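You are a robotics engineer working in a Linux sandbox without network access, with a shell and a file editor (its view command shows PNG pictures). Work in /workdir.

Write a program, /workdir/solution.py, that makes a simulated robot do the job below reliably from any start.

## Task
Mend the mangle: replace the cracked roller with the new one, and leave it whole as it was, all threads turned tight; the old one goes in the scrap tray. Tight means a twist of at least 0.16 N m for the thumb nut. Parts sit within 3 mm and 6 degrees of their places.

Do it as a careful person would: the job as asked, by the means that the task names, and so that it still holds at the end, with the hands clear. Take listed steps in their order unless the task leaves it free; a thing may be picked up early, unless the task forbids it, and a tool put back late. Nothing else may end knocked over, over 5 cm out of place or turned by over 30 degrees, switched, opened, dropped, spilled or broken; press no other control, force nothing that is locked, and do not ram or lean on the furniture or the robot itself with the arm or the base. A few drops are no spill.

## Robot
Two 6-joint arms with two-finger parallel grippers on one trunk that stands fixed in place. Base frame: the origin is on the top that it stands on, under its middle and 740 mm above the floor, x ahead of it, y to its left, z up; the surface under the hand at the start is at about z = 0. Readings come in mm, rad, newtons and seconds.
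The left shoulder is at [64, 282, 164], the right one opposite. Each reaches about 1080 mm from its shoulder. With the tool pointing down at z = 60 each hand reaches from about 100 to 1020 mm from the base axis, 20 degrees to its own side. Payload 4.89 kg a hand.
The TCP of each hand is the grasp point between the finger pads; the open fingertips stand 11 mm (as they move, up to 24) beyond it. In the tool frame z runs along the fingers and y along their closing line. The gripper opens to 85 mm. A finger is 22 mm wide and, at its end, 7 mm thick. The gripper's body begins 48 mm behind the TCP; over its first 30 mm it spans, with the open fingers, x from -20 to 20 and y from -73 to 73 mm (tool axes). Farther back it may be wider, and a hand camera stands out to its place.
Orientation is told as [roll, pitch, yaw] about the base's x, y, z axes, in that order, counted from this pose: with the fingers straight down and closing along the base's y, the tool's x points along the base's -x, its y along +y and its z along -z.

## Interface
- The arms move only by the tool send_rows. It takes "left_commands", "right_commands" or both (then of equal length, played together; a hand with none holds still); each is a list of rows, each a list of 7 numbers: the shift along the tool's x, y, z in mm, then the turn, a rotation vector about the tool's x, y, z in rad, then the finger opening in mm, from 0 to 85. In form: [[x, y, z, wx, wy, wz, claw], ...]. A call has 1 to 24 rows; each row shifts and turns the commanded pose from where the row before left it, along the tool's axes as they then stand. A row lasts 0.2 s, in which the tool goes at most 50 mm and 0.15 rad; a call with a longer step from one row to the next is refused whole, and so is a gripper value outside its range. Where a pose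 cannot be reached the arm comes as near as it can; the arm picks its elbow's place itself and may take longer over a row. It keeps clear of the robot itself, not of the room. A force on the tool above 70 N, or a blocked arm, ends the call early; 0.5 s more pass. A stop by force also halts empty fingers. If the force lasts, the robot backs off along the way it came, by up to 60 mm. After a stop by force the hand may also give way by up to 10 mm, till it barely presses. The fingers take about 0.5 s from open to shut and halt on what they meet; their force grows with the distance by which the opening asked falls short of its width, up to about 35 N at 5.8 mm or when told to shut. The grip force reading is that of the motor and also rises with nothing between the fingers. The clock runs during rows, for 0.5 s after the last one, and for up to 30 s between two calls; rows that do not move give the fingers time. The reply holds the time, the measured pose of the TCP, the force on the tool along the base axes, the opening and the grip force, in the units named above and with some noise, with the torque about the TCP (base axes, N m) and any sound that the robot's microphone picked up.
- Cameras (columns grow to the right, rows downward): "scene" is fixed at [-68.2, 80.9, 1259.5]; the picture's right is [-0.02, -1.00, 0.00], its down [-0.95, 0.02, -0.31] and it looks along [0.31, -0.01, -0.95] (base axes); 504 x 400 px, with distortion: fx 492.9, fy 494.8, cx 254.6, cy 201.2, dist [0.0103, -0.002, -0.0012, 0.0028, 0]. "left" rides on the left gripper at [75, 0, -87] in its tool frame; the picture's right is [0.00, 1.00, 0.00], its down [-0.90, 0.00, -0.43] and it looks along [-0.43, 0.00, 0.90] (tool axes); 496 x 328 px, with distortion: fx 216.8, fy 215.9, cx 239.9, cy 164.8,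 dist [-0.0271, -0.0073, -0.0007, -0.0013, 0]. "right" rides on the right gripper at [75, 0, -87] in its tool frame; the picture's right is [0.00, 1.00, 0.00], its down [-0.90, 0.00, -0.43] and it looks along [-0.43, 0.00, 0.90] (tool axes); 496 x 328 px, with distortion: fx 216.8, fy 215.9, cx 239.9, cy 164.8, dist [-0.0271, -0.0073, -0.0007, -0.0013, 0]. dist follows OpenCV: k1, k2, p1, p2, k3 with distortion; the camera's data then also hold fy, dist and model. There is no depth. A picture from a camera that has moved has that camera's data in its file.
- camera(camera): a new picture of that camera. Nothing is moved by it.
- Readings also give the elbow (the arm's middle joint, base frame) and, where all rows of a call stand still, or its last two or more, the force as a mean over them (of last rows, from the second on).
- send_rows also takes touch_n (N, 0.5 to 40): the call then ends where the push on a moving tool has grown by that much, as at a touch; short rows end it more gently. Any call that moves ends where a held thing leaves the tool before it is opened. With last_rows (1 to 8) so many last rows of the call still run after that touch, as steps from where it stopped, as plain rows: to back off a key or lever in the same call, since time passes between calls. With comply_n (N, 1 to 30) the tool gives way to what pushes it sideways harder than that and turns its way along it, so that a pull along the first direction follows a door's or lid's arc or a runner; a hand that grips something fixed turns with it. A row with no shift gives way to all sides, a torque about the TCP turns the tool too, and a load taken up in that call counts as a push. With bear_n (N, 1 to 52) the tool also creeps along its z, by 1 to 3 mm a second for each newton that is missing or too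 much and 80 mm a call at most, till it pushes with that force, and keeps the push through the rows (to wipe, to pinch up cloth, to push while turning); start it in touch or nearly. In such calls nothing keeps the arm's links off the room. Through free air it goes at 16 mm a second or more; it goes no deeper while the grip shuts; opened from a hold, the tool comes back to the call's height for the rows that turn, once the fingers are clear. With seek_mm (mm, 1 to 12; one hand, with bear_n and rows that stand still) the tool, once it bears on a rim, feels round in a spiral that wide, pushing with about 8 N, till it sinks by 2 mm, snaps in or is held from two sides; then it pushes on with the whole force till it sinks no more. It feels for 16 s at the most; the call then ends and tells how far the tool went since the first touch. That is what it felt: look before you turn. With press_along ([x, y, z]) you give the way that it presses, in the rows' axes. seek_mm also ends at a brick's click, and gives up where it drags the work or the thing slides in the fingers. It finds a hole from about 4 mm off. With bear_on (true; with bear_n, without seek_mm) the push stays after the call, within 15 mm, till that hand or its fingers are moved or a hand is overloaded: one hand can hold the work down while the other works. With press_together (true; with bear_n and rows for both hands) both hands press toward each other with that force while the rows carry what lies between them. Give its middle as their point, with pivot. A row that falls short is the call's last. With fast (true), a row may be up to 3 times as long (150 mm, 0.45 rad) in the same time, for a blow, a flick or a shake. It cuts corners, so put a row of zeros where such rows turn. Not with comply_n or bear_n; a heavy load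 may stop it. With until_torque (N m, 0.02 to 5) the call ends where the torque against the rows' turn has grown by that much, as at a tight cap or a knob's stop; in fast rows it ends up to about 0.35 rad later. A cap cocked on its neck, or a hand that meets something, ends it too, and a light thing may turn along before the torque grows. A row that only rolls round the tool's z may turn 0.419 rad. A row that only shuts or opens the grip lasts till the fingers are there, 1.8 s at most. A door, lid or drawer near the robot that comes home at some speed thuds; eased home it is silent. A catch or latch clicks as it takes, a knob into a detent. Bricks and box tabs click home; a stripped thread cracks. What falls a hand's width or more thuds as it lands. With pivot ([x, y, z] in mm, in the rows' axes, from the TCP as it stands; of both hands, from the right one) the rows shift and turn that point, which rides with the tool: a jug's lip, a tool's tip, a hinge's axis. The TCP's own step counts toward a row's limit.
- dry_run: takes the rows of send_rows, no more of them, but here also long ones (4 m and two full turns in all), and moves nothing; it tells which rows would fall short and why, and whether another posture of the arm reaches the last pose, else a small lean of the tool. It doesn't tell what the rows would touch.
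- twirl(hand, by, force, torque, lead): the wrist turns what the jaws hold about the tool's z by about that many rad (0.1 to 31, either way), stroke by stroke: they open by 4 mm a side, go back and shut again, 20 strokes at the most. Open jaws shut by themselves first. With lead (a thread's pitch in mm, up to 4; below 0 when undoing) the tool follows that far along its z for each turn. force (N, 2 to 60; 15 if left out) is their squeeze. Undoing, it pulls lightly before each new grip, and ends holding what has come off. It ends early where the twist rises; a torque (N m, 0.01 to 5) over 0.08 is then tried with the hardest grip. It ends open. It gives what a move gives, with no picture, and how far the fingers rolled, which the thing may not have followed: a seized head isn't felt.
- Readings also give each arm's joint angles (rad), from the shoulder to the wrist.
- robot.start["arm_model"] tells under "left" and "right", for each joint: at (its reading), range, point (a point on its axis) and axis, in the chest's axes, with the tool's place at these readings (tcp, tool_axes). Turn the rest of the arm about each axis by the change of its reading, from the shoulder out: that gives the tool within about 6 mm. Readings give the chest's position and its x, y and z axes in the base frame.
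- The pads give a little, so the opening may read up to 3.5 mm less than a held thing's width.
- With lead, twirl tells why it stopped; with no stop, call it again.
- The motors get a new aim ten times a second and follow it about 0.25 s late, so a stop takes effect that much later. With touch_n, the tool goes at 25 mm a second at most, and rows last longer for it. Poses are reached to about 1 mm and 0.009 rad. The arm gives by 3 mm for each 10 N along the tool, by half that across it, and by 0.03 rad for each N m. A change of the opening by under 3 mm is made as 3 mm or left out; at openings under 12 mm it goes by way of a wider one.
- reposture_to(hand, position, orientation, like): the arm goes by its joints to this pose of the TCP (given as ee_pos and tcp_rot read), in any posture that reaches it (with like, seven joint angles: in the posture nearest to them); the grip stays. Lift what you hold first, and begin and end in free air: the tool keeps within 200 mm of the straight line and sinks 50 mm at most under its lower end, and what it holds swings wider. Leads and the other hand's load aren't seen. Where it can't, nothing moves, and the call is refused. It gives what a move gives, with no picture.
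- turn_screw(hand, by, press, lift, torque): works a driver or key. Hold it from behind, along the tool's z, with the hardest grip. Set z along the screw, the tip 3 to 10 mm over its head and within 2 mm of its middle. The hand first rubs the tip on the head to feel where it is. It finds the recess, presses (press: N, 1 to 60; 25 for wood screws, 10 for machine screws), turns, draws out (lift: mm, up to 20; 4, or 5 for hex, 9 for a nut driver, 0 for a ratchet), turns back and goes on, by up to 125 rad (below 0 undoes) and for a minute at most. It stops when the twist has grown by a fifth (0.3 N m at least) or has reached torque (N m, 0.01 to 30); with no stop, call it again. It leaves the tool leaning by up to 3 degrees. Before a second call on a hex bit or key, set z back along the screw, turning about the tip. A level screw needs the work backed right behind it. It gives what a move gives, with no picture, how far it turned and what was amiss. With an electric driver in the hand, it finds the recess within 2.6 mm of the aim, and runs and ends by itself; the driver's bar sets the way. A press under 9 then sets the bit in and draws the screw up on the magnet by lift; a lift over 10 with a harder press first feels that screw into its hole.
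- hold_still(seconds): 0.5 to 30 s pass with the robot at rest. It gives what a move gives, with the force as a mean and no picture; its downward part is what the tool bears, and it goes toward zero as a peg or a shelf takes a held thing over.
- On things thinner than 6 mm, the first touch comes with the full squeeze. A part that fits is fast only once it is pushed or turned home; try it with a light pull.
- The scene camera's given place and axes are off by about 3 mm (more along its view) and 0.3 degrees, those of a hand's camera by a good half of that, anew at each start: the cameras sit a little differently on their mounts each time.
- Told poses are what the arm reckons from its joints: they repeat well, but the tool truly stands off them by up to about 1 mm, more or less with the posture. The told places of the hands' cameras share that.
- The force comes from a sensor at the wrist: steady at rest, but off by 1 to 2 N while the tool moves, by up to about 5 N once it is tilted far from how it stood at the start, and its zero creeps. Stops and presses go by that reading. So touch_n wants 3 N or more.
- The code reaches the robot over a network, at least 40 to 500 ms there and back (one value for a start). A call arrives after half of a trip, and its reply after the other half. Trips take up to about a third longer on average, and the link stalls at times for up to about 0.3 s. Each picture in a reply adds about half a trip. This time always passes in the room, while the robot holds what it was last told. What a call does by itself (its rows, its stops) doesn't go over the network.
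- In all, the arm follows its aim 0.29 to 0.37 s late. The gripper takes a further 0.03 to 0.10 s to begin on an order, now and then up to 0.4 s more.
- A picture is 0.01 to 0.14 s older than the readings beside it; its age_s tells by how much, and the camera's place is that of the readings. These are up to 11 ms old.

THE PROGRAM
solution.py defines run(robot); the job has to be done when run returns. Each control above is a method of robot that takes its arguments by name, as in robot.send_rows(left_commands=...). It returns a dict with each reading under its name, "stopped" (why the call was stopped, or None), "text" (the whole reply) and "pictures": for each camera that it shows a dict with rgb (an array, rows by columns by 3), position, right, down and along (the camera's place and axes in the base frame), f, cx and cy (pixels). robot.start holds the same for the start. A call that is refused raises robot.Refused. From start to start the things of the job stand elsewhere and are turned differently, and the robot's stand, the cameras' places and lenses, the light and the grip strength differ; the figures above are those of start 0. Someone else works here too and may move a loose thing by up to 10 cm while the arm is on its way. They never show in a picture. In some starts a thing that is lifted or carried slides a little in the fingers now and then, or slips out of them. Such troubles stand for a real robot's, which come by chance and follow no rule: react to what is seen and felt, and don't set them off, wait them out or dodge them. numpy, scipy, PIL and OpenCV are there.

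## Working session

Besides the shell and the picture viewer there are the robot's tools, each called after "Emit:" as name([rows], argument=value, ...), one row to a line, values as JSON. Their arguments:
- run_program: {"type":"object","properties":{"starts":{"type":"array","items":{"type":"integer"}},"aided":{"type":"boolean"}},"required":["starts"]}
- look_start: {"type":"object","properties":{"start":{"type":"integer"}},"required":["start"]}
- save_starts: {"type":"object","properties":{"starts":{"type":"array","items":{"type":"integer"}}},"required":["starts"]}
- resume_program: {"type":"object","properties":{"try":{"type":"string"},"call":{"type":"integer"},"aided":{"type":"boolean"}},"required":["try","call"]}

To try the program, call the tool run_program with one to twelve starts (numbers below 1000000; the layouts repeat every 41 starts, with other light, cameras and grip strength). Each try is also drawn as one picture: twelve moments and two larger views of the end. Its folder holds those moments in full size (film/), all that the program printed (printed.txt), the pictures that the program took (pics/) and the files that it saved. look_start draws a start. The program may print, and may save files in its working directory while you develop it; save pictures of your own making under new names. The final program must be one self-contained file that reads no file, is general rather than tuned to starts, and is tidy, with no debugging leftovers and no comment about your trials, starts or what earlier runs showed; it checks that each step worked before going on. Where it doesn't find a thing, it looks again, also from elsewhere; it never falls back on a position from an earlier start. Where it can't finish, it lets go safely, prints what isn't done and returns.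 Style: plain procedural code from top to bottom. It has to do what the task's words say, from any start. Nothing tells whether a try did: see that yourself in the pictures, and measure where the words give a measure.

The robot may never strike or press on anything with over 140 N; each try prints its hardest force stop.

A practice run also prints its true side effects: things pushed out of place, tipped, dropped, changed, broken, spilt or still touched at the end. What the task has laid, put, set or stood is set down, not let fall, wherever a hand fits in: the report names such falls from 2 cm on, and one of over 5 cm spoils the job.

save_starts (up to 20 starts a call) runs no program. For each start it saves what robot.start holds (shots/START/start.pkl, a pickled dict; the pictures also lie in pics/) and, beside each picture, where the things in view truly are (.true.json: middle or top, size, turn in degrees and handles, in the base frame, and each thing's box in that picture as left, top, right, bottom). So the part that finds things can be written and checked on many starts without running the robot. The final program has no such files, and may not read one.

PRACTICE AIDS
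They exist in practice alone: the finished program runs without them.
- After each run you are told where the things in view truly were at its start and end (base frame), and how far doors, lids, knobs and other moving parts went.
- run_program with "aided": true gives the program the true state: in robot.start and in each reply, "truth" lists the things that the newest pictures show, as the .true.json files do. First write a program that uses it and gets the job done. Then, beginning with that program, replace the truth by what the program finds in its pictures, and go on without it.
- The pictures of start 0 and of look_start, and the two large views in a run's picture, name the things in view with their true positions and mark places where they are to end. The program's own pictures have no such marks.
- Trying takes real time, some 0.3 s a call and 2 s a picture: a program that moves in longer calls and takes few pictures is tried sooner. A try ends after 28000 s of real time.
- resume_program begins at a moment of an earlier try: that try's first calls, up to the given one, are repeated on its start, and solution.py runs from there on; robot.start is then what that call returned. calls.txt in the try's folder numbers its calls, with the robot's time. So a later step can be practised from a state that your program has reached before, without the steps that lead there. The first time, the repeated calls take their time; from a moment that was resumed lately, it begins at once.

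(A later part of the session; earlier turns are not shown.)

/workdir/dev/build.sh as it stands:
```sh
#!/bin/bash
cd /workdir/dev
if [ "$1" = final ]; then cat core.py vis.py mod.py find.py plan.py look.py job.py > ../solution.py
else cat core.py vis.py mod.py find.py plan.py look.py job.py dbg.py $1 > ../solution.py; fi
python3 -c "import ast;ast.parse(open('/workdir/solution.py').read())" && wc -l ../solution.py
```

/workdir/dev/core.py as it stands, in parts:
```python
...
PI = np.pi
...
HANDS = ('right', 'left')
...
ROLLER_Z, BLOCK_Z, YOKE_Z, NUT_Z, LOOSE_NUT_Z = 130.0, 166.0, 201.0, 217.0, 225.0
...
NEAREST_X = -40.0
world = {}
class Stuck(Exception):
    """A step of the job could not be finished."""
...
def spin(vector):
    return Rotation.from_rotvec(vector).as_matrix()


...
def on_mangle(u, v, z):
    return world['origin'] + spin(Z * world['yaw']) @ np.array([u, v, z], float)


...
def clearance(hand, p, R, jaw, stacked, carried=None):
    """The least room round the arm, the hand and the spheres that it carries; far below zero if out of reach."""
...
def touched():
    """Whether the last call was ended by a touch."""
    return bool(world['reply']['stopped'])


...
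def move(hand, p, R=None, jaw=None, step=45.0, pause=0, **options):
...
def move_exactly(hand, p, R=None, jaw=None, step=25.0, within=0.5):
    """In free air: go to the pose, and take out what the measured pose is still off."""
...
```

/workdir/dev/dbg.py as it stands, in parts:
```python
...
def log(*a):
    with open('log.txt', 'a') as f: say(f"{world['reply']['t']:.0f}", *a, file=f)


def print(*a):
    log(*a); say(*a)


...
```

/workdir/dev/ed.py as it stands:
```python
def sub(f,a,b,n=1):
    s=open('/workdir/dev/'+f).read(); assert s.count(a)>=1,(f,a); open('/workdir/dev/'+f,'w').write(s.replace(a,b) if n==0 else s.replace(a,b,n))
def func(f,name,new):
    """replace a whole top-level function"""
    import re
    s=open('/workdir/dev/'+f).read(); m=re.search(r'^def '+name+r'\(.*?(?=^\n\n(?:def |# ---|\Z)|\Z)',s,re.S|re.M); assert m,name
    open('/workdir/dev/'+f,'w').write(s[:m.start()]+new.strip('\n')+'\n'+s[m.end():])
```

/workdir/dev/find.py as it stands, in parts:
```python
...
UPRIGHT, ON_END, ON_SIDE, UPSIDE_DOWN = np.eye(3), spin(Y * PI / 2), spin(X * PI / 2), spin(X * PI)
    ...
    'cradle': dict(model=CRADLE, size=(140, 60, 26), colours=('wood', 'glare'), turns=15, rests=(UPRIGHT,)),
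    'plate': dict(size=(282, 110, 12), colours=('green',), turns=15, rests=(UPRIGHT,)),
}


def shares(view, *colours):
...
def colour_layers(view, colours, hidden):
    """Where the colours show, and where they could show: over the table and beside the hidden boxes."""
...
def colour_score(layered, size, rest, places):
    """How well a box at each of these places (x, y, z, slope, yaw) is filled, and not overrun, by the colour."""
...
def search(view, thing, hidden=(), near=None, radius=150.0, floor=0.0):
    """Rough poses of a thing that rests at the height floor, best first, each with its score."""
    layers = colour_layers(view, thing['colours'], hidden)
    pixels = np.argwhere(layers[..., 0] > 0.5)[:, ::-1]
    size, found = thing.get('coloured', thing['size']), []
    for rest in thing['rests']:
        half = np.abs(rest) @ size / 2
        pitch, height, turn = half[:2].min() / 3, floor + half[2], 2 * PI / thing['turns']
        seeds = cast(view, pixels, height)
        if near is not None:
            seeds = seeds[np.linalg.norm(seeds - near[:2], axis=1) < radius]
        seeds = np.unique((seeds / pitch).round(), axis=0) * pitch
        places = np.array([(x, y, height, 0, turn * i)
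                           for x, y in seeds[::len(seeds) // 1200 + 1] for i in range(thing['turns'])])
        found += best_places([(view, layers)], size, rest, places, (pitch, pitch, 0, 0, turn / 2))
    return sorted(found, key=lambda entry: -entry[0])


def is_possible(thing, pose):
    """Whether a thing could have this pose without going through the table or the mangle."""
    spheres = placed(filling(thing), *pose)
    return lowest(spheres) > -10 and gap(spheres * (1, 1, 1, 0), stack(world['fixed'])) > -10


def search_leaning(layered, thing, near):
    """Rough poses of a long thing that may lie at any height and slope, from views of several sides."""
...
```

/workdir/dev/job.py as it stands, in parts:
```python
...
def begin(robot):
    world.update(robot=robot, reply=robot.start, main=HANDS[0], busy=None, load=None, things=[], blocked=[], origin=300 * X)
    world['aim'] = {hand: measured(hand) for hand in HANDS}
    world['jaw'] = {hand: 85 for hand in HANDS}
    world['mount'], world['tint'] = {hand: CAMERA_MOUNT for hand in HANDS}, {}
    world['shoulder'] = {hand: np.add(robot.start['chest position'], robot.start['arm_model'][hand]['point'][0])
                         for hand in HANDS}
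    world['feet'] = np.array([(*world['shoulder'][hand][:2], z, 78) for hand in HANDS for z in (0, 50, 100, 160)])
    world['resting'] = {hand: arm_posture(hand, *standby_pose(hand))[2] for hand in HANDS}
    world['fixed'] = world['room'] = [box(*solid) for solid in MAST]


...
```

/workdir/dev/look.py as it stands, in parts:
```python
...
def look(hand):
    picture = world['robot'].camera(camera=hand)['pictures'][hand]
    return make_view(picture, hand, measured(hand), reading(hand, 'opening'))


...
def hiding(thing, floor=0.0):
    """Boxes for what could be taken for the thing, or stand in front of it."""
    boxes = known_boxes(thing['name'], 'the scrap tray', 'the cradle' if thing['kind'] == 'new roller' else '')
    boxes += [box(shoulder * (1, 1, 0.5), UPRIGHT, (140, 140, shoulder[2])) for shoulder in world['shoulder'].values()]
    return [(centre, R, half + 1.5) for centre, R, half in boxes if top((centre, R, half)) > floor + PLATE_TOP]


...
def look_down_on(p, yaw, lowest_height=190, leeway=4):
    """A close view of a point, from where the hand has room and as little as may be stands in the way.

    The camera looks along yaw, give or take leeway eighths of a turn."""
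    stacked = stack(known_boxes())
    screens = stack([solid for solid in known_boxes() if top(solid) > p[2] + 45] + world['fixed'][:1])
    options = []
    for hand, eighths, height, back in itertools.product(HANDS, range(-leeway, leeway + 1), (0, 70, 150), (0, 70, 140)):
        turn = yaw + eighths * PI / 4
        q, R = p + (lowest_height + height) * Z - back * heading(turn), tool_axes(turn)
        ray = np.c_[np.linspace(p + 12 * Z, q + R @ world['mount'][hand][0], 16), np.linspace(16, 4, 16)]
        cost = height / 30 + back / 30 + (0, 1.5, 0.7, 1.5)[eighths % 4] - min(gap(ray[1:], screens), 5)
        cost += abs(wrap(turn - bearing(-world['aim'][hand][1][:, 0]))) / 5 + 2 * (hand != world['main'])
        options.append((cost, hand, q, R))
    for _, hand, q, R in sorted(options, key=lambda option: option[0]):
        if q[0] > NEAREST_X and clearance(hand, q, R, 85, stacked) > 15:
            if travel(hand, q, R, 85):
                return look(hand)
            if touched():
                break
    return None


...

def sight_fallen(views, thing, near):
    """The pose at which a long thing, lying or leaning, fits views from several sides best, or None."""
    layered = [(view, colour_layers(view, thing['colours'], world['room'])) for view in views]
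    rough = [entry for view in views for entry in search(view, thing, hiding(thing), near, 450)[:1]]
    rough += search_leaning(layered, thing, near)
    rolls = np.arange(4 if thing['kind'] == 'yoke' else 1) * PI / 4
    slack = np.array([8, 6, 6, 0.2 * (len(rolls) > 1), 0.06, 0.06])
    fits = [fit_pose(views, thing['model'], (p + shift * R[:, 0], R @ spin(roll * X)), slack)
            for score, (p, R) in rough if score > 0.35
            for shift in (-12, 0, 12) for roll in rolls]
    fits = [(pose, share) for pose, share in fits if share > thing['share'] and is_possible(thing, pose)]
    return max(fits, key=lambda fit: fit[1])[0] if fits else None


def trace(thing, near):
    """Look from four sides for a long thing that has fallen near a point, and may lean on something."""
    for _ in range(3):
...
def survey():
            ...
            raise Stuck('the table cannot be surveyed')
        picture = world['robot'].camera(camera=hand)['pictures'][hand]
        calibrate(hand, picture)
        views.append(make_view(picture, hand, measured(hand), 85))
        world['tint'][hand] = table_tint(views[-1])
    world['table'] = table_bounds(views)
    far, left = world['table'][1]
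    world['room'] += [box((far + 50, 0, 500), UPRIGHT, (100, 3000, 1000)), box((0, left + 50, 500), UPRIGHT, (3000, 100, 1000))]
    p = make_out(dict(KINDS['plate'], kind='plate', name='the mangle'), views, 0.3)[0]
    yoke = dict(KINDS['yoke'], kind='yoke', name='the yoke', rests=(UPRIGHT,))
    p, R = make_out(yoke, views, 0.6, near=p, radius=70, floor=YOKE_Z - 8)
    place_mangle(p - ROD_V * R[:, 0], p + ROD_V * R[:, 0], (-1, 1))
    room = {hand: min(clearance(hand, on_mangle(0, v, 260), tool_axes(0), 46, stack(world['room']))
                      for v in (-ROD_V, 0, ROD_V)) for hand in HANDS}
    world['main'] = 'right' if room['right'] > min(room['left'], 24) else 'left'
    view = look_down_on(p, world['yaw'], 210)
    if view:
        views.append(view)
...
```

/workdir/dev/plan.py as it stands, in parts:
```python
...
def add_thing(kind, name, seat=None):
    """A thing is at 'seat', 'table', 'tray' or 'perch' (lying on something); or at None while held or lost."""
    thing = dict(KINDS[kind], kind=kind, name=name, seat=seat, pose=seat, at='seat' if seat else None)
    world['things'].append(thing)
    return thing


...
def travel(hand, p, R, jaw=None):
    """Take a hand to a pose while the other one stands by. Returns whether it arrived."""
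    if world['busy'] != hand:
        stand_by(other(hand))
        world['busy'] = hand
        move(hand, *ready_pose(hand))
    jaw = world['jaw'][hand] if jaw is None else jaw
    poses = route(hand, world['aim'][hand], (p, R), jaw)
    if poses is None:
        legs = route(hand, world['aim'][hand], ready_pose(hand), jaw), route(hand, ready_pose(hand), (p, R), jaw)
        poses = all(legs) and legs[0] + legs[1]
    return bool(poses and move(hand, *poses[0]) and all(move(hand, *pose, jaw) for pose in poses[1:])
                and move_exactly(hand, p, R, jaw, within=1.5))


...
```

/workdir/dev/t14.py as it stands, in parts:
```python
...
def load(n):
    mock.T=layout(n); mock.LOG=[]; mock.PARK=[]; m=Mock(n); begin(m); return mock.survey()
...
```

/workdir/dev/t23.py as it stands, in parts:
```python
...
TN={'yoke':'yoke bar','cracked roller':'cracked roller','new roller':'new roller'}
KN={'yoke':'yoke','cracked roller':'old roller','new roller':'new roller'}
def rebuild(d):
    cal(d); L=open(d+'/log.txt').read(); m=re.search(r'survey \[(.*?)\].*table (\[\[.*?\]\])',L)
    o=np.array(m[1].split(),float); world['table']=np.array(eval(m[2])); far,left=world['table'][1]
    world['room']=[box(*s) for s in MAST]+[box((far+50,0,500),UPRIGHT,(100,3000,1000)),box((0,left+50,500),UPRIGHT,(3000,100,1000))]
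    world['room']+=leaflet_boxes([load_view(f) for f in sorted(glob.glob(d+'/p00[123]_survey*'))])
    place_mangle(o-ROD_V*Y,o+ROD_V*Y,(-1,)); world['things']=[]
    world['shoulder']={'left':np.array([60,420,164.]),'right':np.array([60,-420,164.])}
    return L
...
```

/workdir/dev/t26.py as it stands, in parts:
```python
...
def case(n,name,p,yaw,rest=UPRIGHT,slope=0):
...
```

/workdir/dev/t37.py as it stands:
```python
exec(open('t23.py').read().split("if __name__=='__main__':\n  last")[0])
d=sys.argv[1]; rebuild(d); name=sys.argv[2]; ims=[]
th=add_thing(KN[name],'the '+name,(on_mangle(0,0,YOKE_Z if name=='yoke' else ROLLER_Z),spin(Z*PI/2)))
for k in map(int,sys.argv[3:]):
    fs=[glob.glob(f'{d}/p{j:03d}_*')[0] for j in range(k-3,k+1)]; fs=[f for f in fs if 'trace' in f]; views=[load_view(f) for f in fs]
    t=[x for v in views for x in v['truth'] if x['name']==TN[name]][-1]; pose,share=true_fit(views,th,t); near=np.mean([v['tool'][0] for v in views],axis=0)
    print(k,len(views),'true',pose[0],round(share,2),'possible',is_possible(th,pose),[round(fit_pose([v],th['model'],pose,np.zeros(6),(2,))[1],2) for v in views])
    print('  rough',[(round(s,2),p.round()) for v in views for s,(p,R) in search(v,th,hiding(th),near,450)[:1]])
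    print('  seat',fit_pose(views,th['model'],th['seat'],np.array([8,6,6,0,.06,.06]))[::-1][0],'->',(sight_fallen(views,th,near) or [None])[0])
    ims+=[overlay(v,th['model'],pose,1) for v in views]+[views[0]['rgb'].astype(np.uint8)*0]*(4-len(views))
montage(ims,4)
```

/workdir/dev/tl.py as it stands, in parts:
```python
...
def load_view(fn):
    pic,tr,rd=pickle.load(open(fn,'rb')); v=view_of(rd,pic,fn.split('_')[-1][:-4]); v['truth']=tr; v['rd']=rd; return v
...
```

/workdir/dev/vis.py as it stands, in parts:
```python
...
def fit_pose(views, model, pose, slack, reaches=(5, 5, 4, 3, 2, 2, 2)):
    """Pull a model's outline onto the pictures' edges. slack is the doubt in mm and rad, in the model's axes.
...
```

View /workdir/dev/v.png

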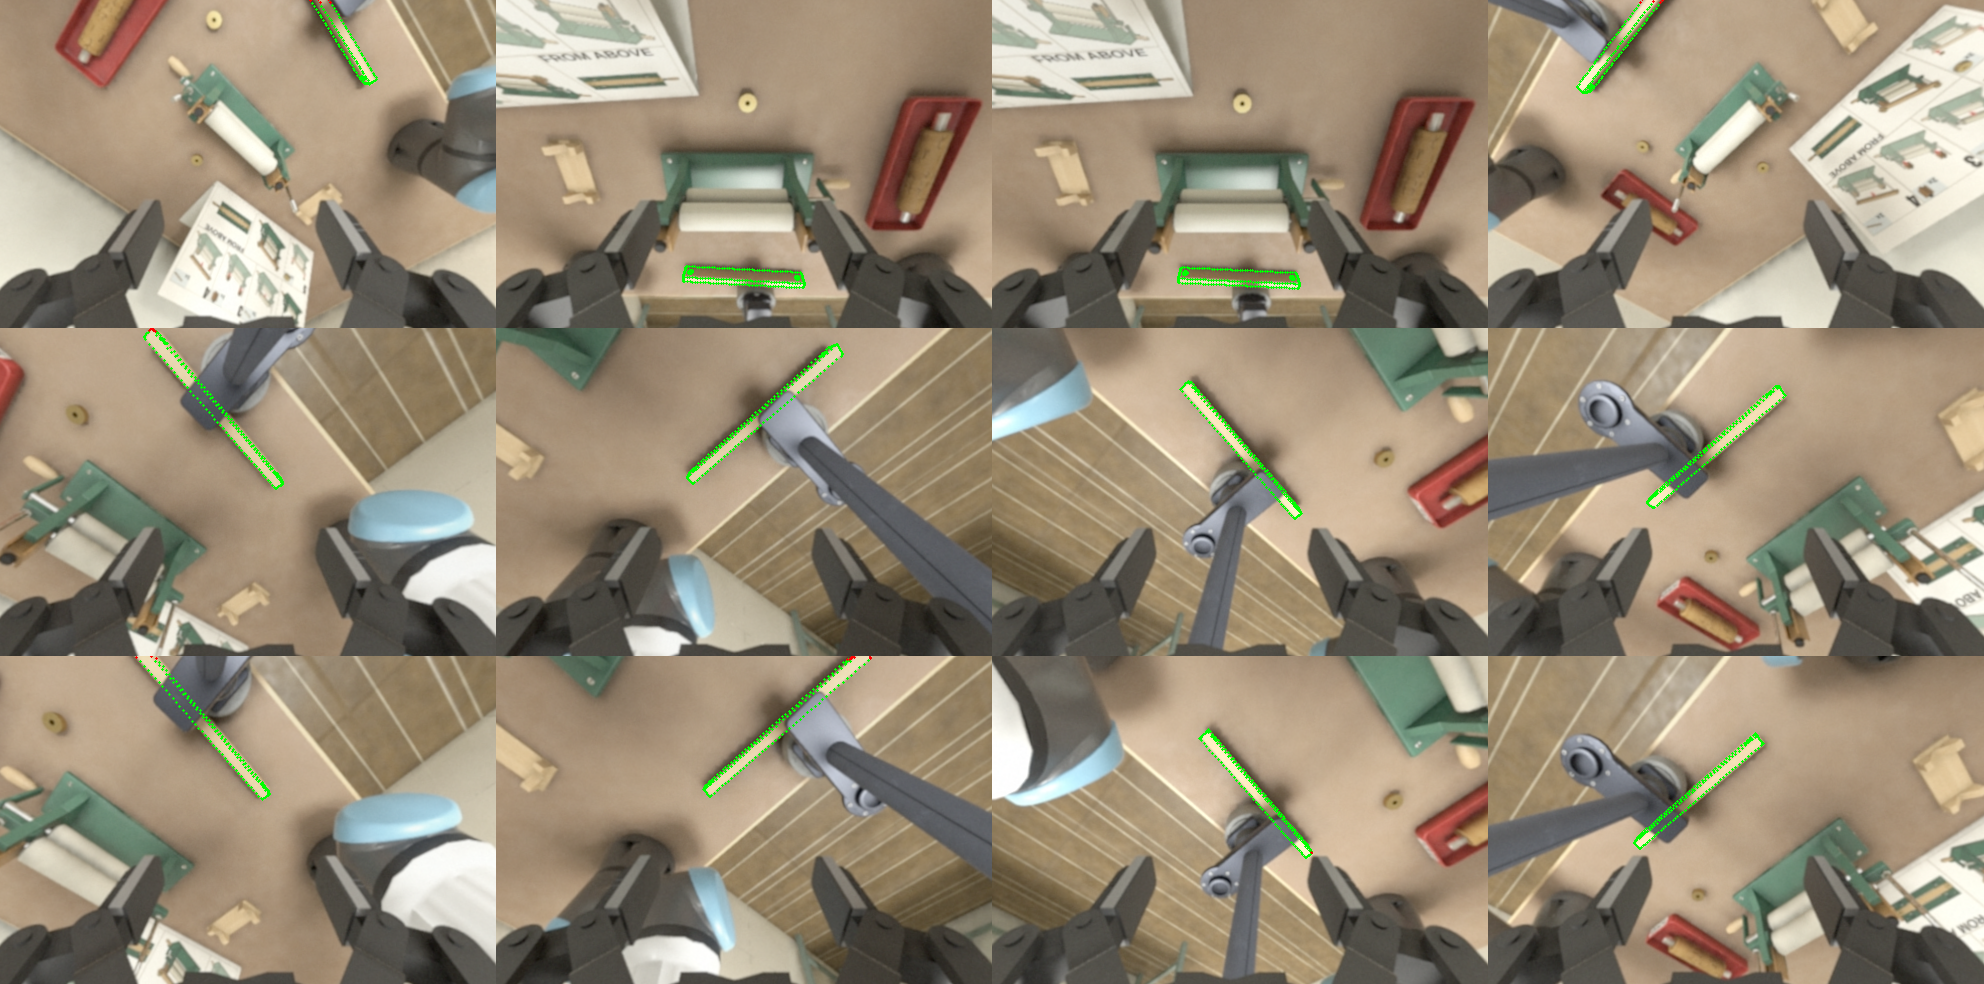

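```bash
cd /workdir/dev; cat > t38.py <<'EOF'
exec(open('t23.py').read().split("if __name__=='__main__':\n  last")[0])
out=[]
for d in sorted(glob.glob('/workdir/runs/02[13]_*'))[int(sys.argv[1])::2]:
    L=rebuild(d)
    for m in re.finditer(r'trace p(\d+) the (yoke|cracked roller|new roller)',L):
        k=int(m[1]); name=m[2]; fs=[glob.glob(f'{d}/p{j:03d}_*')[0] for j in range(k-3,k+1)]; fs=[f for f in fs if 'trace' in f]
        if len(fs)<2: continue
        views=[load_view(f) for f in fs]; world['things']=[]
        thing=add_thing(KN[name],'the '+name,(on_mangle(0,0,YOKE_Z if name=='yoke' else ROLLER_Z),spin(Z*PI/2)))
        t=[x for v in views for x in v['truth'] if x['name']==TN[name]]; near=np.mean([v['tool'][0] for v in views],axis=0)
        layered = [(view, colour_layers(view, thing['colours'], world['room'])) for view in views]
        rough = [entry for view in views for entry in search(view, thing, hiding(thing), near, 450)[:1]]+search_leaning(layered, thing, near)+[(1,thing['seat'])]
        rolls = np.arange(4 if thing['kind'] == 'yoke' else 1) * PI / 4
        slack = np.array([8, 6, 6, 0.2 * (len(rolls) > 1), 0.06, 0.06])
        fits = [fit_pose(views, thing['model'], (p + shift * R[:, 0], R @ spin(roll * X)), slack) for score, (p, R) in rough if score > 0.35 for shift in (-12, 0, 12) for roll in rolls]
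        res=[]
        for (p,R),share in fits:
            if is_possible(thing,(p,R)):
                c=colour_score(layered,thing.get('coloured',thing['size']),R,np.array([[*p,0,0]]))[0]
                res.append((share,c,np.linalg.norm(p-t[-1]['centre']) if t else 999,p))
        out.append((d[-11:],k,name,t and t[-1]['centre'],res))
pickle.dump(out,open(f'fall{sys.argv[1]}.pkl','wb'))
EOF
python3 t38.py 0 & python3 t38.py 1; wait; cat > t39.py <<'EOF'
import pickle,numpy as np
for d,k,name,c,res in pickle.load(open('fall0.pkl','rb'))+pickle.load(open('fall1.pkl','rb')):
    f=lambda r:r[0]+0.4*r[1]
    good=[r for r in res if r[2]<8]; bad=[r for r in res if r[2]>25]
    g=good and max(good,key=f); b=bad and max(bad,key=f)
    if g and g[0]>0.52 and not (b and f(b)>0.6): continue
    print(d,k,name[:5],c,'| true',g and f'{g[0]:.2f} {g[1]:.2f}','| false',b and f'{b[0]:.2f} {b[1]:.2f} {b[3].round().astype(int).tolist()}')
EOF
python3 t39.py
```

```text
/021_start0 14 yoke [512.0, -10.0, 8.0] | true 0.72 0.98 | false 0.46 0.87 [539, 23, 5]
/021_start0 81 yoke [512.0, -10.0, 8.0] | true 0.74 0.98 | false 0.50 0.92 [488, -42, 5]
/021_start0 88 yoke [294.0, 49.0, 221.0] | true [] | false 0.40 0.64 [291, 93, 230]
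/021_start0 97 yoke [294.0, 49.0, 221.0] | true 0.52 0.76 | false 0.39 0.70 [296, 18, 216]
/021_start0 104 yoke [294.0, 49.0, 221.0] | true 0.52 0.74 | false 0.38 0.71 [296, 17, 216]
/021_start0 109 yoke [294.0, 49.0, 221.0] | true 0.52 0.75 | false 0.38 0.71 [296, 18, 217]
/021_start0 116 yoke [294.0, 49.0, 221.0] | true 0.53 0.75 | false 0.39 0.70 [296, 18, 216]
/021_start0 123 yoke [294.0, 49.0, 221.0] | true 0.52 0.75 | false 0.34 0.70 [293, 84, 225]
/021_start0 130 yoke [294.0, 49.0, 221.0] | true 0.53 0.74 | false 0.39 0.70 [295, 18, 216]
/021_start0 137 yoke [294.0, 49.0, 221.0] | true 0.53 0.75 | false 0.39 0.70 [296, 17, 216]
/021_start0 144 yoke [294.0, 49.0, 221.0] | true 0.52 0.76 | false 0.38 0.70 [296, 18, 217]
/021_start0 151 yoke [294.0, 49.0, 221.0] | true 0.52 0.75 | false 0.38 0.71 [296, 18, 217]
/021_start0 158 yoke [294.0, 49.0, 221.0] | true 0.53 0.76 | false 0.39 0.70 [296, 18, 216]
021_start12 10 yoke [425.0, -66.0, 8.0] | true 0.75 0.98 | false 0.48 0.69 [424, -40, 8]
021_start12 28 crack [369.0, -396.0, 25.0] | true 0.57 1.00 | false 0.27 0.85 [366, -398, 50]
021_start12 57 yoke [478.0, -100.0, 8.0] | true 0.77 0.90 | false 0.50 0.79 [469, -59, 6]
021_start12 64 yoke [483.0, -97.0, 8.0] | true 0.76 0.89 | false 0.49 0.79 [477, -69, 6]
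021_start15 10 yoke [447.0, -86.0, 8.0] | true 0.79 0.99 | false 0.45 0.67 [447, 0, 7]
021_start15 57 yoke [416.0, -60.0, 25.0] | true 0.67 0.95 | false 0.48 0.76 [418, -106, 25]
/021_start2 10 yoke [425.0, -21.0, 8.0] | true 0.83 0.97 | false 0.44 0.87 [426, -14, 33]
/021_start2 21 crack [155.0, -122.0, 21.0] | true 0.43 0.97 | false 0.23 0.81 [156, -124, 54]
/021_start2 56 yoke [420.0, -68.0, 8.0] | true 0.74 0.98 | false 0.50 0.59 [420, -142, 7]
/021_start2 63 yoke [434.0, -70.0, 8.0] | true 0.77 0.98 | false 0.49 0.65 [435, -36, 8]
021_start25 14 yoke [] | true [] | false 0.61 0.94 [437, 39, 13]
021_start25 25 crack [] | true [] | false 0.51 0.98 [102, -61, 16]
021_start25 31 crack [] | true [] | false 0.57 0.99 [316, -294, 20]
021_start25 38 new r [] | true [] | false 0.65 0.85 [399, 144, 17]
021_start25 59 yoke [] | true [] | false 0.72 0.92 [431, 41, 5]
/021_start6 10 yoke [482.0, -34.0, 8.0] | true 0.73 0.99 | false 0.51 0.66 [483, 0, 11]
/021_start6 20 crack [536.0, 154.0, 32.0] | true 0.46 0.97 | false 0.24 0.82 [524, 160, 76]
/021_start6 30 crack [367.0, -291.0, 25.0] | true 0.54 0.98 | false 0.29 0.82 [365, -289, 56]
/021_start6 41 new r [74.0, 44.0, 21.0] | true 0.48 0.66 | false 0.31 0.54 [80, 106, 22]
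23_start102 11 crack [317.0, -349.0, 25.0] | true 0.52 0.99 | false 0.24 0.84 [318, -349, 53]
23_start102 18 new r [299.0, -1.0, 130.0] | true 0.49 0.71 | false 0.24 0.69 [294, 2, 158]
23_start102 33 new r [299.0, -1.0, 130.0] | true 0.37 0.56 | false 0.23 0.69 [282, -9, 151]
23_start102 37 new r [299.0, -1.0, 130.0] | true 0.40 0.71 | false 0.12 0.87 [300, 30, 109]
23_start102 41 new r [299.0, -1.0, 130.0] | true 0.46 0.63 | false 0.26 0.73 [303, 29, 121]
23_start102 52 new r [299.0, -1.0, 130.0] | true 0.51 0.68 | false 0.22 0.69 [297, -30, 122]
23_start102 89 yoke [190.0, -10.0, 8.0] | true 0.62 0.98 | false 0.31 0.77 [190, -4, 39]
23_start114 11 crack [220.0, -142.0, 25.0] | true 0.62 0.99 | false 0.28 0.83 [217, -139, 53]
23_start114 27 yoke [198.0, 199.0, 201.0] | true 0.58 0.73 | false 0.41 0.64 [198, 236, 200]
023_start83 12 crack [370.0, -591.0, 25.0] | true 0.59 0.99 | false 0.29 0.82 [367, -589, 54]
023_start83 52 yoke [208.0, -262.0, 8.0] | true 0.71 0.89 | false 0.49 0.74 [221, -291, 5]
023_start91 11 crack [321.0, -299.0, 25.0] | true 0.62 0.97 | false 0.36 0.64 [296, -300, 22]
023_start91 35 new r [297.0, 51.0, 130.0] | true 0.38 0.61 | false 0.14 0.81 [298, 90, 110]
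023_start91 39 new r [297.0, 51.0, 130.0] | true 0.49 0.58 | false 0.33 0.64 [303, 79, 119]
023_start91 43 new r [297.0, 51.0, 130.0] | true 0.39 0.50 | false 0.25 0.68 [307, 39, 107]
023_start91 47 new r [297.0, 51.0, 130.0] | true 0.43 0.49 | false 0.21 0.66 [332, 51, 88]
023_start91 58 new r [297.0, 51.0, 130.0] | true 0.50 0.64 | false 0.17 0.67 [295, 84, 112]
023_start91 62 new r [297.0, 51.0, 130.0] | true 0.49 0.64 | false 0.16 0.76 [300, 15, 127]
023_start91 66 new r [297.0, 51.0, 130.0] | true 0.51 0.65 | false 0.15 0.71 [271, 54, 166]
023_start91 70 new r [297.0, 51.0, 130.0] | true 0.47 0.40 | false 0.21 0.68 [316, 64, 113]
023_start96 11 crack [315.0, -396.0, 25.0] | true 0.64 1.00 | false 0.28 0.86 [317, -398, 51]
023_start96 36 new r [298.0, -51.0, 130.0] | true 0.42 0.47 | false 0.14 0.64 [273, -93, 157]
023_start96 40 new r [298.0, -51.0, 130.0] | true 0.45 0.68 | false 0.23 0.75 [293, -79, 126]
023_start96 44 new r [298.0, -51.0, 130.0] | true 0.51 0.72 | false 0.32 0.77 [298, -23, 129]
023_start96 57 new r [298.0, -51.0, 130.0] | true 0.47 0.66 | false 0.18 0.74 [332, -108, 84]
023_start96 61 new r [298.0, -51.0, 130.0] | true 0.46 0.66 | false 0.14 0.80 [296, -25, 115]
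023_start96 65 new r [298.0, -51.0, 130.0] | true 0.46 0.66 | false 0.21 0.74 [293, -79, 127]
023_start96 69 new r [298.0, -51.0, 130.0] | true 0.58 0.64 | false 0.36 0.70 [296, -81, 127]
023_start96 88 yoke [298.0, -51.0, 201.0] | true 0.56 0.78 | false 0.44 0.66 [298, -80, 201]
021_start10 10 yoke [466.0, -108.0, 8.0] | true 0.74 0.98 | false 0.47 0.71 [466, -62, 3]
021_start10 21 crack [140.0, -307.0, 21.0] | true 0.45 0.98 | false 0.23 0.89 [136, -309, 50]
021_start10 27 crack [319.0, -410.0, 25.0] | true 0.66 1.00 | false 0.29 0.85 [317, -412, 50]
021_start10 56 new r [298.0, -51.0, 130.0] | true 0.49 0.61 | false 0.16 0.67 [278, -75, 155]
021_start10 60 new r [298.0, -51.0, 130.0] | true 0.49 0.76 | false 0.26 0.85 [301, -24, 116]
021_start10 64 new r [298.0, -51.0, 130.0] | true 0.47 0.46 | false 0.21 0.59 [293, 12, 138]
021_start10 71 new r [298.0, -51.0, 130.0] | true 0.51 0.48 | false 0.26 0.62 [302, -79, 118]
021_start10 75 new r [298.0, -51.0, 130.0] | true 0.51 0.48 | false 0.28 0.66 [307, -39, 106]
021_start10 93 new r [298.0, -51.0, 130.0] | true 0.46 0.65 | false 0.20 0.72 [296, -79, 122]
021_start10 97 new r [298.0, -51.0, 130.0] | true 0.47 0.65 | false 0.25 0.63 [284, 7, 147]
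021_start10 101 new r [298.0, -51.0, 130.0] | true 0.62 0.70 | false 0.41 0.70 [297, -80, 128]
021_start13 10 yoke [467.0, -10.0, 8.0] | true 0.80 0.98 | false 0.51 0.66 [466, 21, 5]
021_start13 20 crack [202.0, -76.0, 21.0] | true 0.52 0.93 | false 0.26 0.79 [208, -74, 55]
021_start13 53 new r [348.0, 49.0, 130.0] | true 0.44 0.43 | false 0.16 0.69 [341, 72, 121]
021_start13 57 new r [348.0, 49.0, 130.0] | true 0.43 0.66 | false 0.17 0.83 [351, 75, 117]
021_start13 65 new r [348.0, 49.0, 130.0] | true 0.40 0.35 | false 0.18 0.63 [326, 42, 150]
021_start13 73 new r [348.0, 49.0, 130.0] | true 0.50 0.67 | false 0.15 0.72 [367, -3, 101]
021_start13 77 new r [348.0, 49.0, 130.0] | true 0.50 0.67 | false 0.22 0.82 [350, 75, 118]
021_start13 81 new r [348.0, 49.0, 130.0] | true 0.48 0.65 | false 0.16 0.79 [347, 21, 117]
021_start13 101 yoke [427.0, 10.0, 8.0] | true 0.78 0.97 | false 0.46 0.74 [425, -32, 6]
021_start18 9 yoke [457.0, -326.0, 8.0] | true 0.76 0.97 | false 0.51 0.74 [454, -357, 4]
021_start18 20 crack [485.0, -557.0, 21.0] | true 0.47 0.98 | false 0.27 0.71 [511, -558, 17]
021_start18 55 yoke [430.0, -326.0, 8.0] | true 0.74 0.97 | false 0.49 0.67 [428, -356, 5]
021_start21 10 yoke [510.0, -35.0, 16.0] | true 0.57 0.89 | false 0.41 0.66 [505, 30, 21]
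021_start21 38 crack [368.0, -302.0, 25.0] | true 0.54 0.99 | false 0.29 0.85 [364, -300, 54]
021_start21 45 new r [301.0, 74.0, 88.0] | true 0.57 0.81 | false 0.43 0.78 [312, 92, 113]
/021_start3 10 yoke [362.0, -62.0, 22.0] | true 0.68 0.87 | false 0.43 0.78 [382, -105, 23]
/021_start3 27 crack [] | true [] | false 0.61 0.92 [392, -196, 26]
/021_start3 39 crack [] | true [] | false 0.61 1.00 [320, -352, 22]
/021_start3 50 new r [] | true [] | false 0.59 0.80 [125, -58, 19]
/021_start8 10 yoke [381.0, -44.0, 16.0] | true 0.54 0.96 | false 0.45 0.74 [379, -16, 21]
/021_start8 38 crack [536.0, 111.0, 21.0] | true 0.45 0.93 | false 0.30 0.82 [554, 92, 20]
/021_start8 48 crack [536.0, 111.0, 21.0] | true 0.49 0.94 | false 0.26 0.81 [544, 110, 67]
/021_start8 58 crack [536.0, 111.0, 21.0] | true 0.50 0.95 | false 0.33 0.81 [553, 93, 21]
/021_start8 68 crack [473.0, 54.0, 21.0] | true 0.51 0.97 | false 0.22 0.87 [484, 54, 58]
/021_start8 82 crack [320.0, -344.0, 25.0] | true 0.50 1.00 | false 0.26 0.85 [317, -346, 53]
023_start69 11 crack [371.0, -302.0, 25.0] | true 0.47 0.99 | false 0.24 0.82 [372, -302, 52]
023_start69 18 new r [349.0, 51.0, 130.0] | true 0.47 0.71 | false 0.30 0.71 [349, 76, 130]
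023_start69 38 yoke [59.0, 31.0, 17.0] | true 0.49 0.49 | false 0.25 0.46 [468, 229, 175]
023_start69 44 yoke [59.0, 31.0, 17.0] | true 0.44 0.78 | false 0.14 0.58 [261, 298, 105]
023_start69 48 yoke [59.0, 31.0, 17.0] | true 0.50 0.77 | false 0.38 0.67 [64, 30, 45]
023_start69 60 yoke [59.0, 31.0, 17.0] | true [] | false 0.00 0.00 [348, 38, 201]
023_start86 11 crack [268.0, -194.0, 25.0] | true 0.58 0.99 | false 0.31 0.82 [266, -192, 53]
023_start86 37 yoke [125.0, 164.0, 8.0] | true 0.73 0.96 | false 0.45 0.82 [136, 206, 6]
023_start89 11 crack [369.0, -298.0, 25.0] | true 0.62 0.99 | false 0.27 0.83 [371, -297, 51]
023_start89 45 yoke [623.0, -148.0, 16.0] | true 0.64 0.98 | false 0.45 0.74 [634, -76, 14]
023_start93 11 crack [368.0, -291.0, 25.0] | true 0.53 0.99 | false 0.29 0.81 [365, -289, 56]
023_start93 33 yoke [93.0, 44.0, 8.0] | true 0.69 0.91 | false 0.41 0.76 [100, 90, 7]
023_start98 38 yoke [348.0, 50.0, 201.0] | true 0.58 0.77 | false 0.47 0.65 [347, 21, 200]
```

```bash
cd /workdir/dev; cat > t40.py <<'EOF'
import pickle,numpy as np,re
for d,k,name,c,res in pickle.load(open('fall0.pkl','rb'))+pickle.load(open('fall1.pkl','rb')):
    import glob
    L=open(glob.glob('/workdir/runs/*'+d.strip('/')+'/log.txt')[0]).read(); o=np.array(re.search(r'survey \[(.*?)\]',L)[1].split(),float); o[2]=201 if name=='yoke' else 130
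    s=[r for r in res if np.linalg.norm(r[3]-o)<9]
    if s and c and np.linalg.norm(c-o)>12:
        b=max(s,key=lambda r:r[0])
        if b[0]>0.15: print(name[:5],f'{b[0]:.2f} {b[1]:.2f}',round(np.linalg.norm(c-o)),end=' | ')
EOF
python3 t40.py
```

```text
crack 0.25 0.00 363 | new r 0.17 0.27 216 | yoke 0.27 0.52 20 | yoke 0.25 0.53 20 | yoke 0.26 0.54 20 | yoke 0.27 0.55 20 | yoke 0.26 0.54 20 | yoke 0.26 0.54 20 | yoke 0.26 0.56 20 | yoke 0.25 0.55 20 | yoke 0.26 0.56 20 | yoke 0.26 0.57 20 | yoke 0.27 0.55 20 | crack 0.40 0.00 362 | new r 0.17 0.30 228 | crack 0.23 0.15 69 | crack 0.36 0.00 360 | new r 0.18 0.22 286 | crack 0.17 0.01 253 | crack 0.42 0.00 362 | new r 0.22 0.37 181 | yoke 0.19 0.14 217 | yoke 0.20 0.21 223 | crack 0.36 0.00 357 | new r 0.18 0.06 295 | crack 0.36 0.00 365 | crack 0.31 0.00 359 | crack 0.24 0.00 358 | yoke 0.25 0.03 239 | crack 0.33 0.00 365 | crack 0.41 0.00 362 | crack 0.33 0.00 376 | crack 0.19 0.01 221 | yoke 0.18 0.25 212 | crack 0.32 0.00 316 | crack 0.34 0.00 368 | new r 0.23 0.42 68 | yoke 0.16 0.12 207 | crack 0.35 0.00 360 | new r 0.25 0.15 431 | crack 0.33 0.00 364 | crack 0.30 0.00 368 | yoke 0.23 0.03 344 | yoke 0.26 0.00 344 | crack 0.38 0.00 360 | crack 0.36 0.00 365 | yoke 0.15 0.00 387 | crack 0.36 0.00 357 | yoke 0.23 0.00 320 | crack 0.33 0.00 357 | 
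```

```bash
cd /workdir/dev; cat > /tmp/e.py <<'EOF'
exec(open('ed.py').read())
func('look.py','sight_fallen','''
def sight_fallen(views, thing, near):
    """The pose at which a long thing, lying, leaning or back in its seat, fits views from several sides best."""
    layered = [(view, colour_layers(view, thing['colours'], world['room'])) for view in views]
    rough = [entry for view in views for entry in search(view, thing, hiding(thing), near, 450)[:1]]
    rough = [pose for score, pose in rough + search_leaning(layered, thing, near) if score > 0.35] + [thing['seat']]
    rolls = np.arange(4 if thing['kind'] == 'yoke' else 1) * PI / 4
    slack = np.array([8, 6, 6, 0.2 * (len(rolls) > 1), 0.06, 0.06])
    best, best_merit = None, thing['share'] + 0.17
    for (p, R), shift, roll in itertools.product(rough, (-12, 0, 12), rolls):
        (p, R), share = fit_pose(views, thing['model'], (p + shift * R[:, 0], R @ spin(roll * X)), slack)
        merit = share + 0.4 * colour_score(layered, thing['coloured'], R, np.array([[*p, 0, 0]]))[0]
        if merit > best_merit and is_possible(thing, (p, R)):
            best, best_merit = (p, R), merit
    return best
''')
sub('find.py',"thing.get('coloured', thing['size'])","thing['coloured']",0)
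sub('find.py','''    'plate': dict(size=(282, 110, 12), colours=('green',), turns=15, rests=(UPRIGHT,)),
}
''','''    'plate': dict(size=(282, 110, 12), colours=('green',), turns=15, rests=(UPRIGHT,)),
}
KINDS = {kind: {'kind': kind, 'coloured': entry['size'], **entry} for kind, entry in KINDS.items()}
''')
sub('plan.py',"dict(KINDS[kind], kind=kind, name=name,","dict(KINDS[kind], name=name,")
sub('look.py',"dict(KINDS['plate'], kind='plate', name","dict(KINDS['plate'], name")
sub('look.py',"dict(KINDS['yoke'], kind='yoke', name","dict(KINDS['yoke'], name")
EOF
python3 /tmp/e.py;  python3 t37.py ../runs/023_start91 'new roller' 18 | tail -1; python3 t37.py ../runs/023_start69 yoke 38 44 48 60 | grep seat; python3 - <<'EOF'
import sys; sys.argv=['x','y']
exec(open('/workdir/dev/t26.py').read())
case(28,'the yoke',(60,31,16),-94,ON_SIDE); case(28,'the yoke',(60,0,8),-90); case(28,'the yoke',(66,0,16),-90,ON_SIDE)
EOF
```

```text
  seat 0.5767895697527329 -> [296.48  50.67 128.2 ]
  seat 0.14279049603655583 -> [55.74 29.58 16.87]
  seat 0.1694506697715343 -> [59.13 30.65 16.87]
  seat 0.14117332572540414 -> [59.68 30.76 17.31]
  seat 0.0 -> None
28 the yoke (60, 31, 16) -94 ('left', array([64., 91., 37.]), array([  0.,   0., -94.]), array([-60.,  -0.,  21.]), array([40.,  0., 45.])) 1s
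28 the yoke (60, 0, 8) -90 ('right', array([ 60., -95.,  26.]), array([ 0.,  0., 90.]), array([-95.,  -0.,  18.]), array([40.,  0., 45.])) 1s
28 the yoke (66, 0, 16) -90 ('right', array([ 66., -95.,  37.]), array([ 0.,  0., 90.]), array([-95.,  -0.,  21.]), array([40.,  0., 45.])) 1s
```

```bash
cd /workdir/dev; cat > /tmp/e.py <<'EOF'
exec(open('ed.py').read())
sub('plan.py','''    return bool(poses and move(hand, *poses[0]) and all(move(hand, *pose, jaw) for pose in poses[1:])
                and move_exactly(hand, p, R, jaw, within=1.5))
''','''    for count, pose in enumerate(poses or ()):
        start = world['aim'][hand]
        if not move(hand, *pose, jaw if count else None):
            move(hand, *start, step=20)
            return False
    return bool(poses) and move_exactly(hand, p, R, jaw, within=1.5)
''')
sub('look.py','''        if q[0] > NEAREST_X and clearance(hand, q, R, 85, stacked) > 15:
            if travel(hand, q, R, 85):
                return look(hand)
            if touched():
                break
    return None
''','''        if q[0] > NEAREST_X and clearance(hand, q, R, 85, stacked) > 15 and travel(hand, q, R, 85):
            return look(hand)
    return None
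''')
sub('plan.py','''            move(hand, *start, step=20)
            return False
''','''            world['bumps'] += touched()
            move(hand, *start, step=20)
            if world['bumps'] > 2:
                raise Stuck('something unseen is in the way of the arms')
            return False
''')
sub('job.py',"    world.update(robot=robot, reply=robot.start, main=HANDS[0], busy=None, load=None, things=[], blocked=[], origin=300 * X)\n","    world.update(robot=robot, reply=robot.start, main=HANDS[0], busy=None, load=None, bumps=0)\n    world.update(things=[], blocked=[], origin=300 * X)\n")
EOF
python3 /tmp/e.py; grep -h "STOP {} " ../runs/02[0-3]*/log.txt | grep -v "start83" | cut -c1-170 | head -40; ./build.sh; python3 mock.py 1 9 | cut -c1-300
```

```text
948   STOP {} none r [441.4, -80.6, 37.1] [-0.361, 0.007, -1.569] F[23.3, -0.3, 4.7] T[-0.03, -0.66, 0.13] op 0.0 
951   STOP {} none r [433.0, -80.4, 67.0] [-0.398, 0.012, -1.567] F[-0.2, 0.2, -1.4] T[0.05, 0.06, -0.03] op 48.1 
847   STOP {} none r [439.8, -315.2, 37.1] [0.368, 0.0, 1.567] F[21.4, 1.1, 5.9] T[-0.05, -0.33, 0.1] op 5.5 
501   STOP {} stopped in row 10 (left hand): the arm was blocked; the commanded pose is now the measured l [567.1, 401.5, 355.6] [0.003, 0.0, 0.312] F[-1.4, 0.5, 0.1] T[-
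504   STOP {} stopped in row 3 (left hand): the arm was blocked (forearm on something outside); the comm l [568.3, 401.2, 357.9] [0.002, 0.002, 0.286] F[-0.5, 0.5, 0.0] T
512   STOP {} stopped in row 5 (left hand): the arm was blocked (forearm on something outside); the comm l [549.8, 400.1, 399.5] [-0.008, 0.0, -0.005] F[-0.7, 0.5, 0.0] T
520   STOP {} stopped in row 7 (left hand): the arm was blocked (forearm on something outside); the comm l [335.1, 459.0, 400.3] [-0.009, -0.01, -0.003] F[-0.9, 0.5, 0.4]
556   STOP {} stopped in row 9 (left hand): the arm was blocked; the commanded pose is now the measured  l [540.0, 400.9, 356.0] [-0.006, 0.009, 0.297] F[-0.3, 0.5, 0.1] 
559   STOP {} stopped in row 3 (left hand): the arm was blocked; the commanded pose is now the measured  l [566.2, 398.8, 345.7] [-0.003, 0.01, 0.321] F[-0.8, 0.1, -0.2] 
562   STOP {} stopped in row 3 (left hand): the arm was blocked; the commanded pose is now the measured  l [578.5, 397.3, 335.4] [-0.005, 0.012, 0.344] F[-1.1, 0.8, -0.1]
565   STOP {} stopped in row 3 (left hand): the arm was blocked; the commanded pose is now the measured  l [602.7, 396.1, 327.4] [-0.005, 0.009, 0.37] F[-0.8, 0.7, -0.1] 
574   STOP {} stopped in row 8 (left hand): the arm was blocked; the commanded pose is now the measured  l [447.4, 414.2, 315.8] [0.0, 0.007, 0.284] F[-1.1, 0.6, 0.1] T[-
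578   STOP {} stopped in row 3 (left hand): the arm was blocked; the commanded pose is now the measured  l [492.9, 408.8, 307.3] [-0.002, -0.009, 0.323] F[-1.0, 0.1, -0.2
581   STOP {} stopped in row 9 (left hand): the force on the tool passed its limit at 70 N (the readings l [757.6, 384.2, 224.7] [0.002, -0.001, 0.606] F[-3.2, 0.6, -1.5]
1656 ../solution.py
1 o [ 348. -250.] right 88/-100 [new roller>seat l e[11.  0. -9.] off[-15.  -0.   8.] j58 way[ 0.  0. 45.] 0.1s] (route l [320. 260. 480.]>[380.  -5. 137.] 3 0.3s) (route l [ 348. -265.  183.]>[320. 260. 480.] 3 0.6s) park n[ 152. -205.]| n[-118.  155.]| y[ 272. -145.]- b[152. -85.]| b[122.  95.]| r
9 o [298.  50.] right 88/88 [new roller>seat r e[ 23.   0. -93.] off[-15.   0.  13.] j58 way[ 0.  0. 45.] 0.1s] park n[ 112. -205.]| n[142. 125.]| y[232. -85.]- b[ 142. -115.]| b[ 82. 215.]| rows 1296 10s
```

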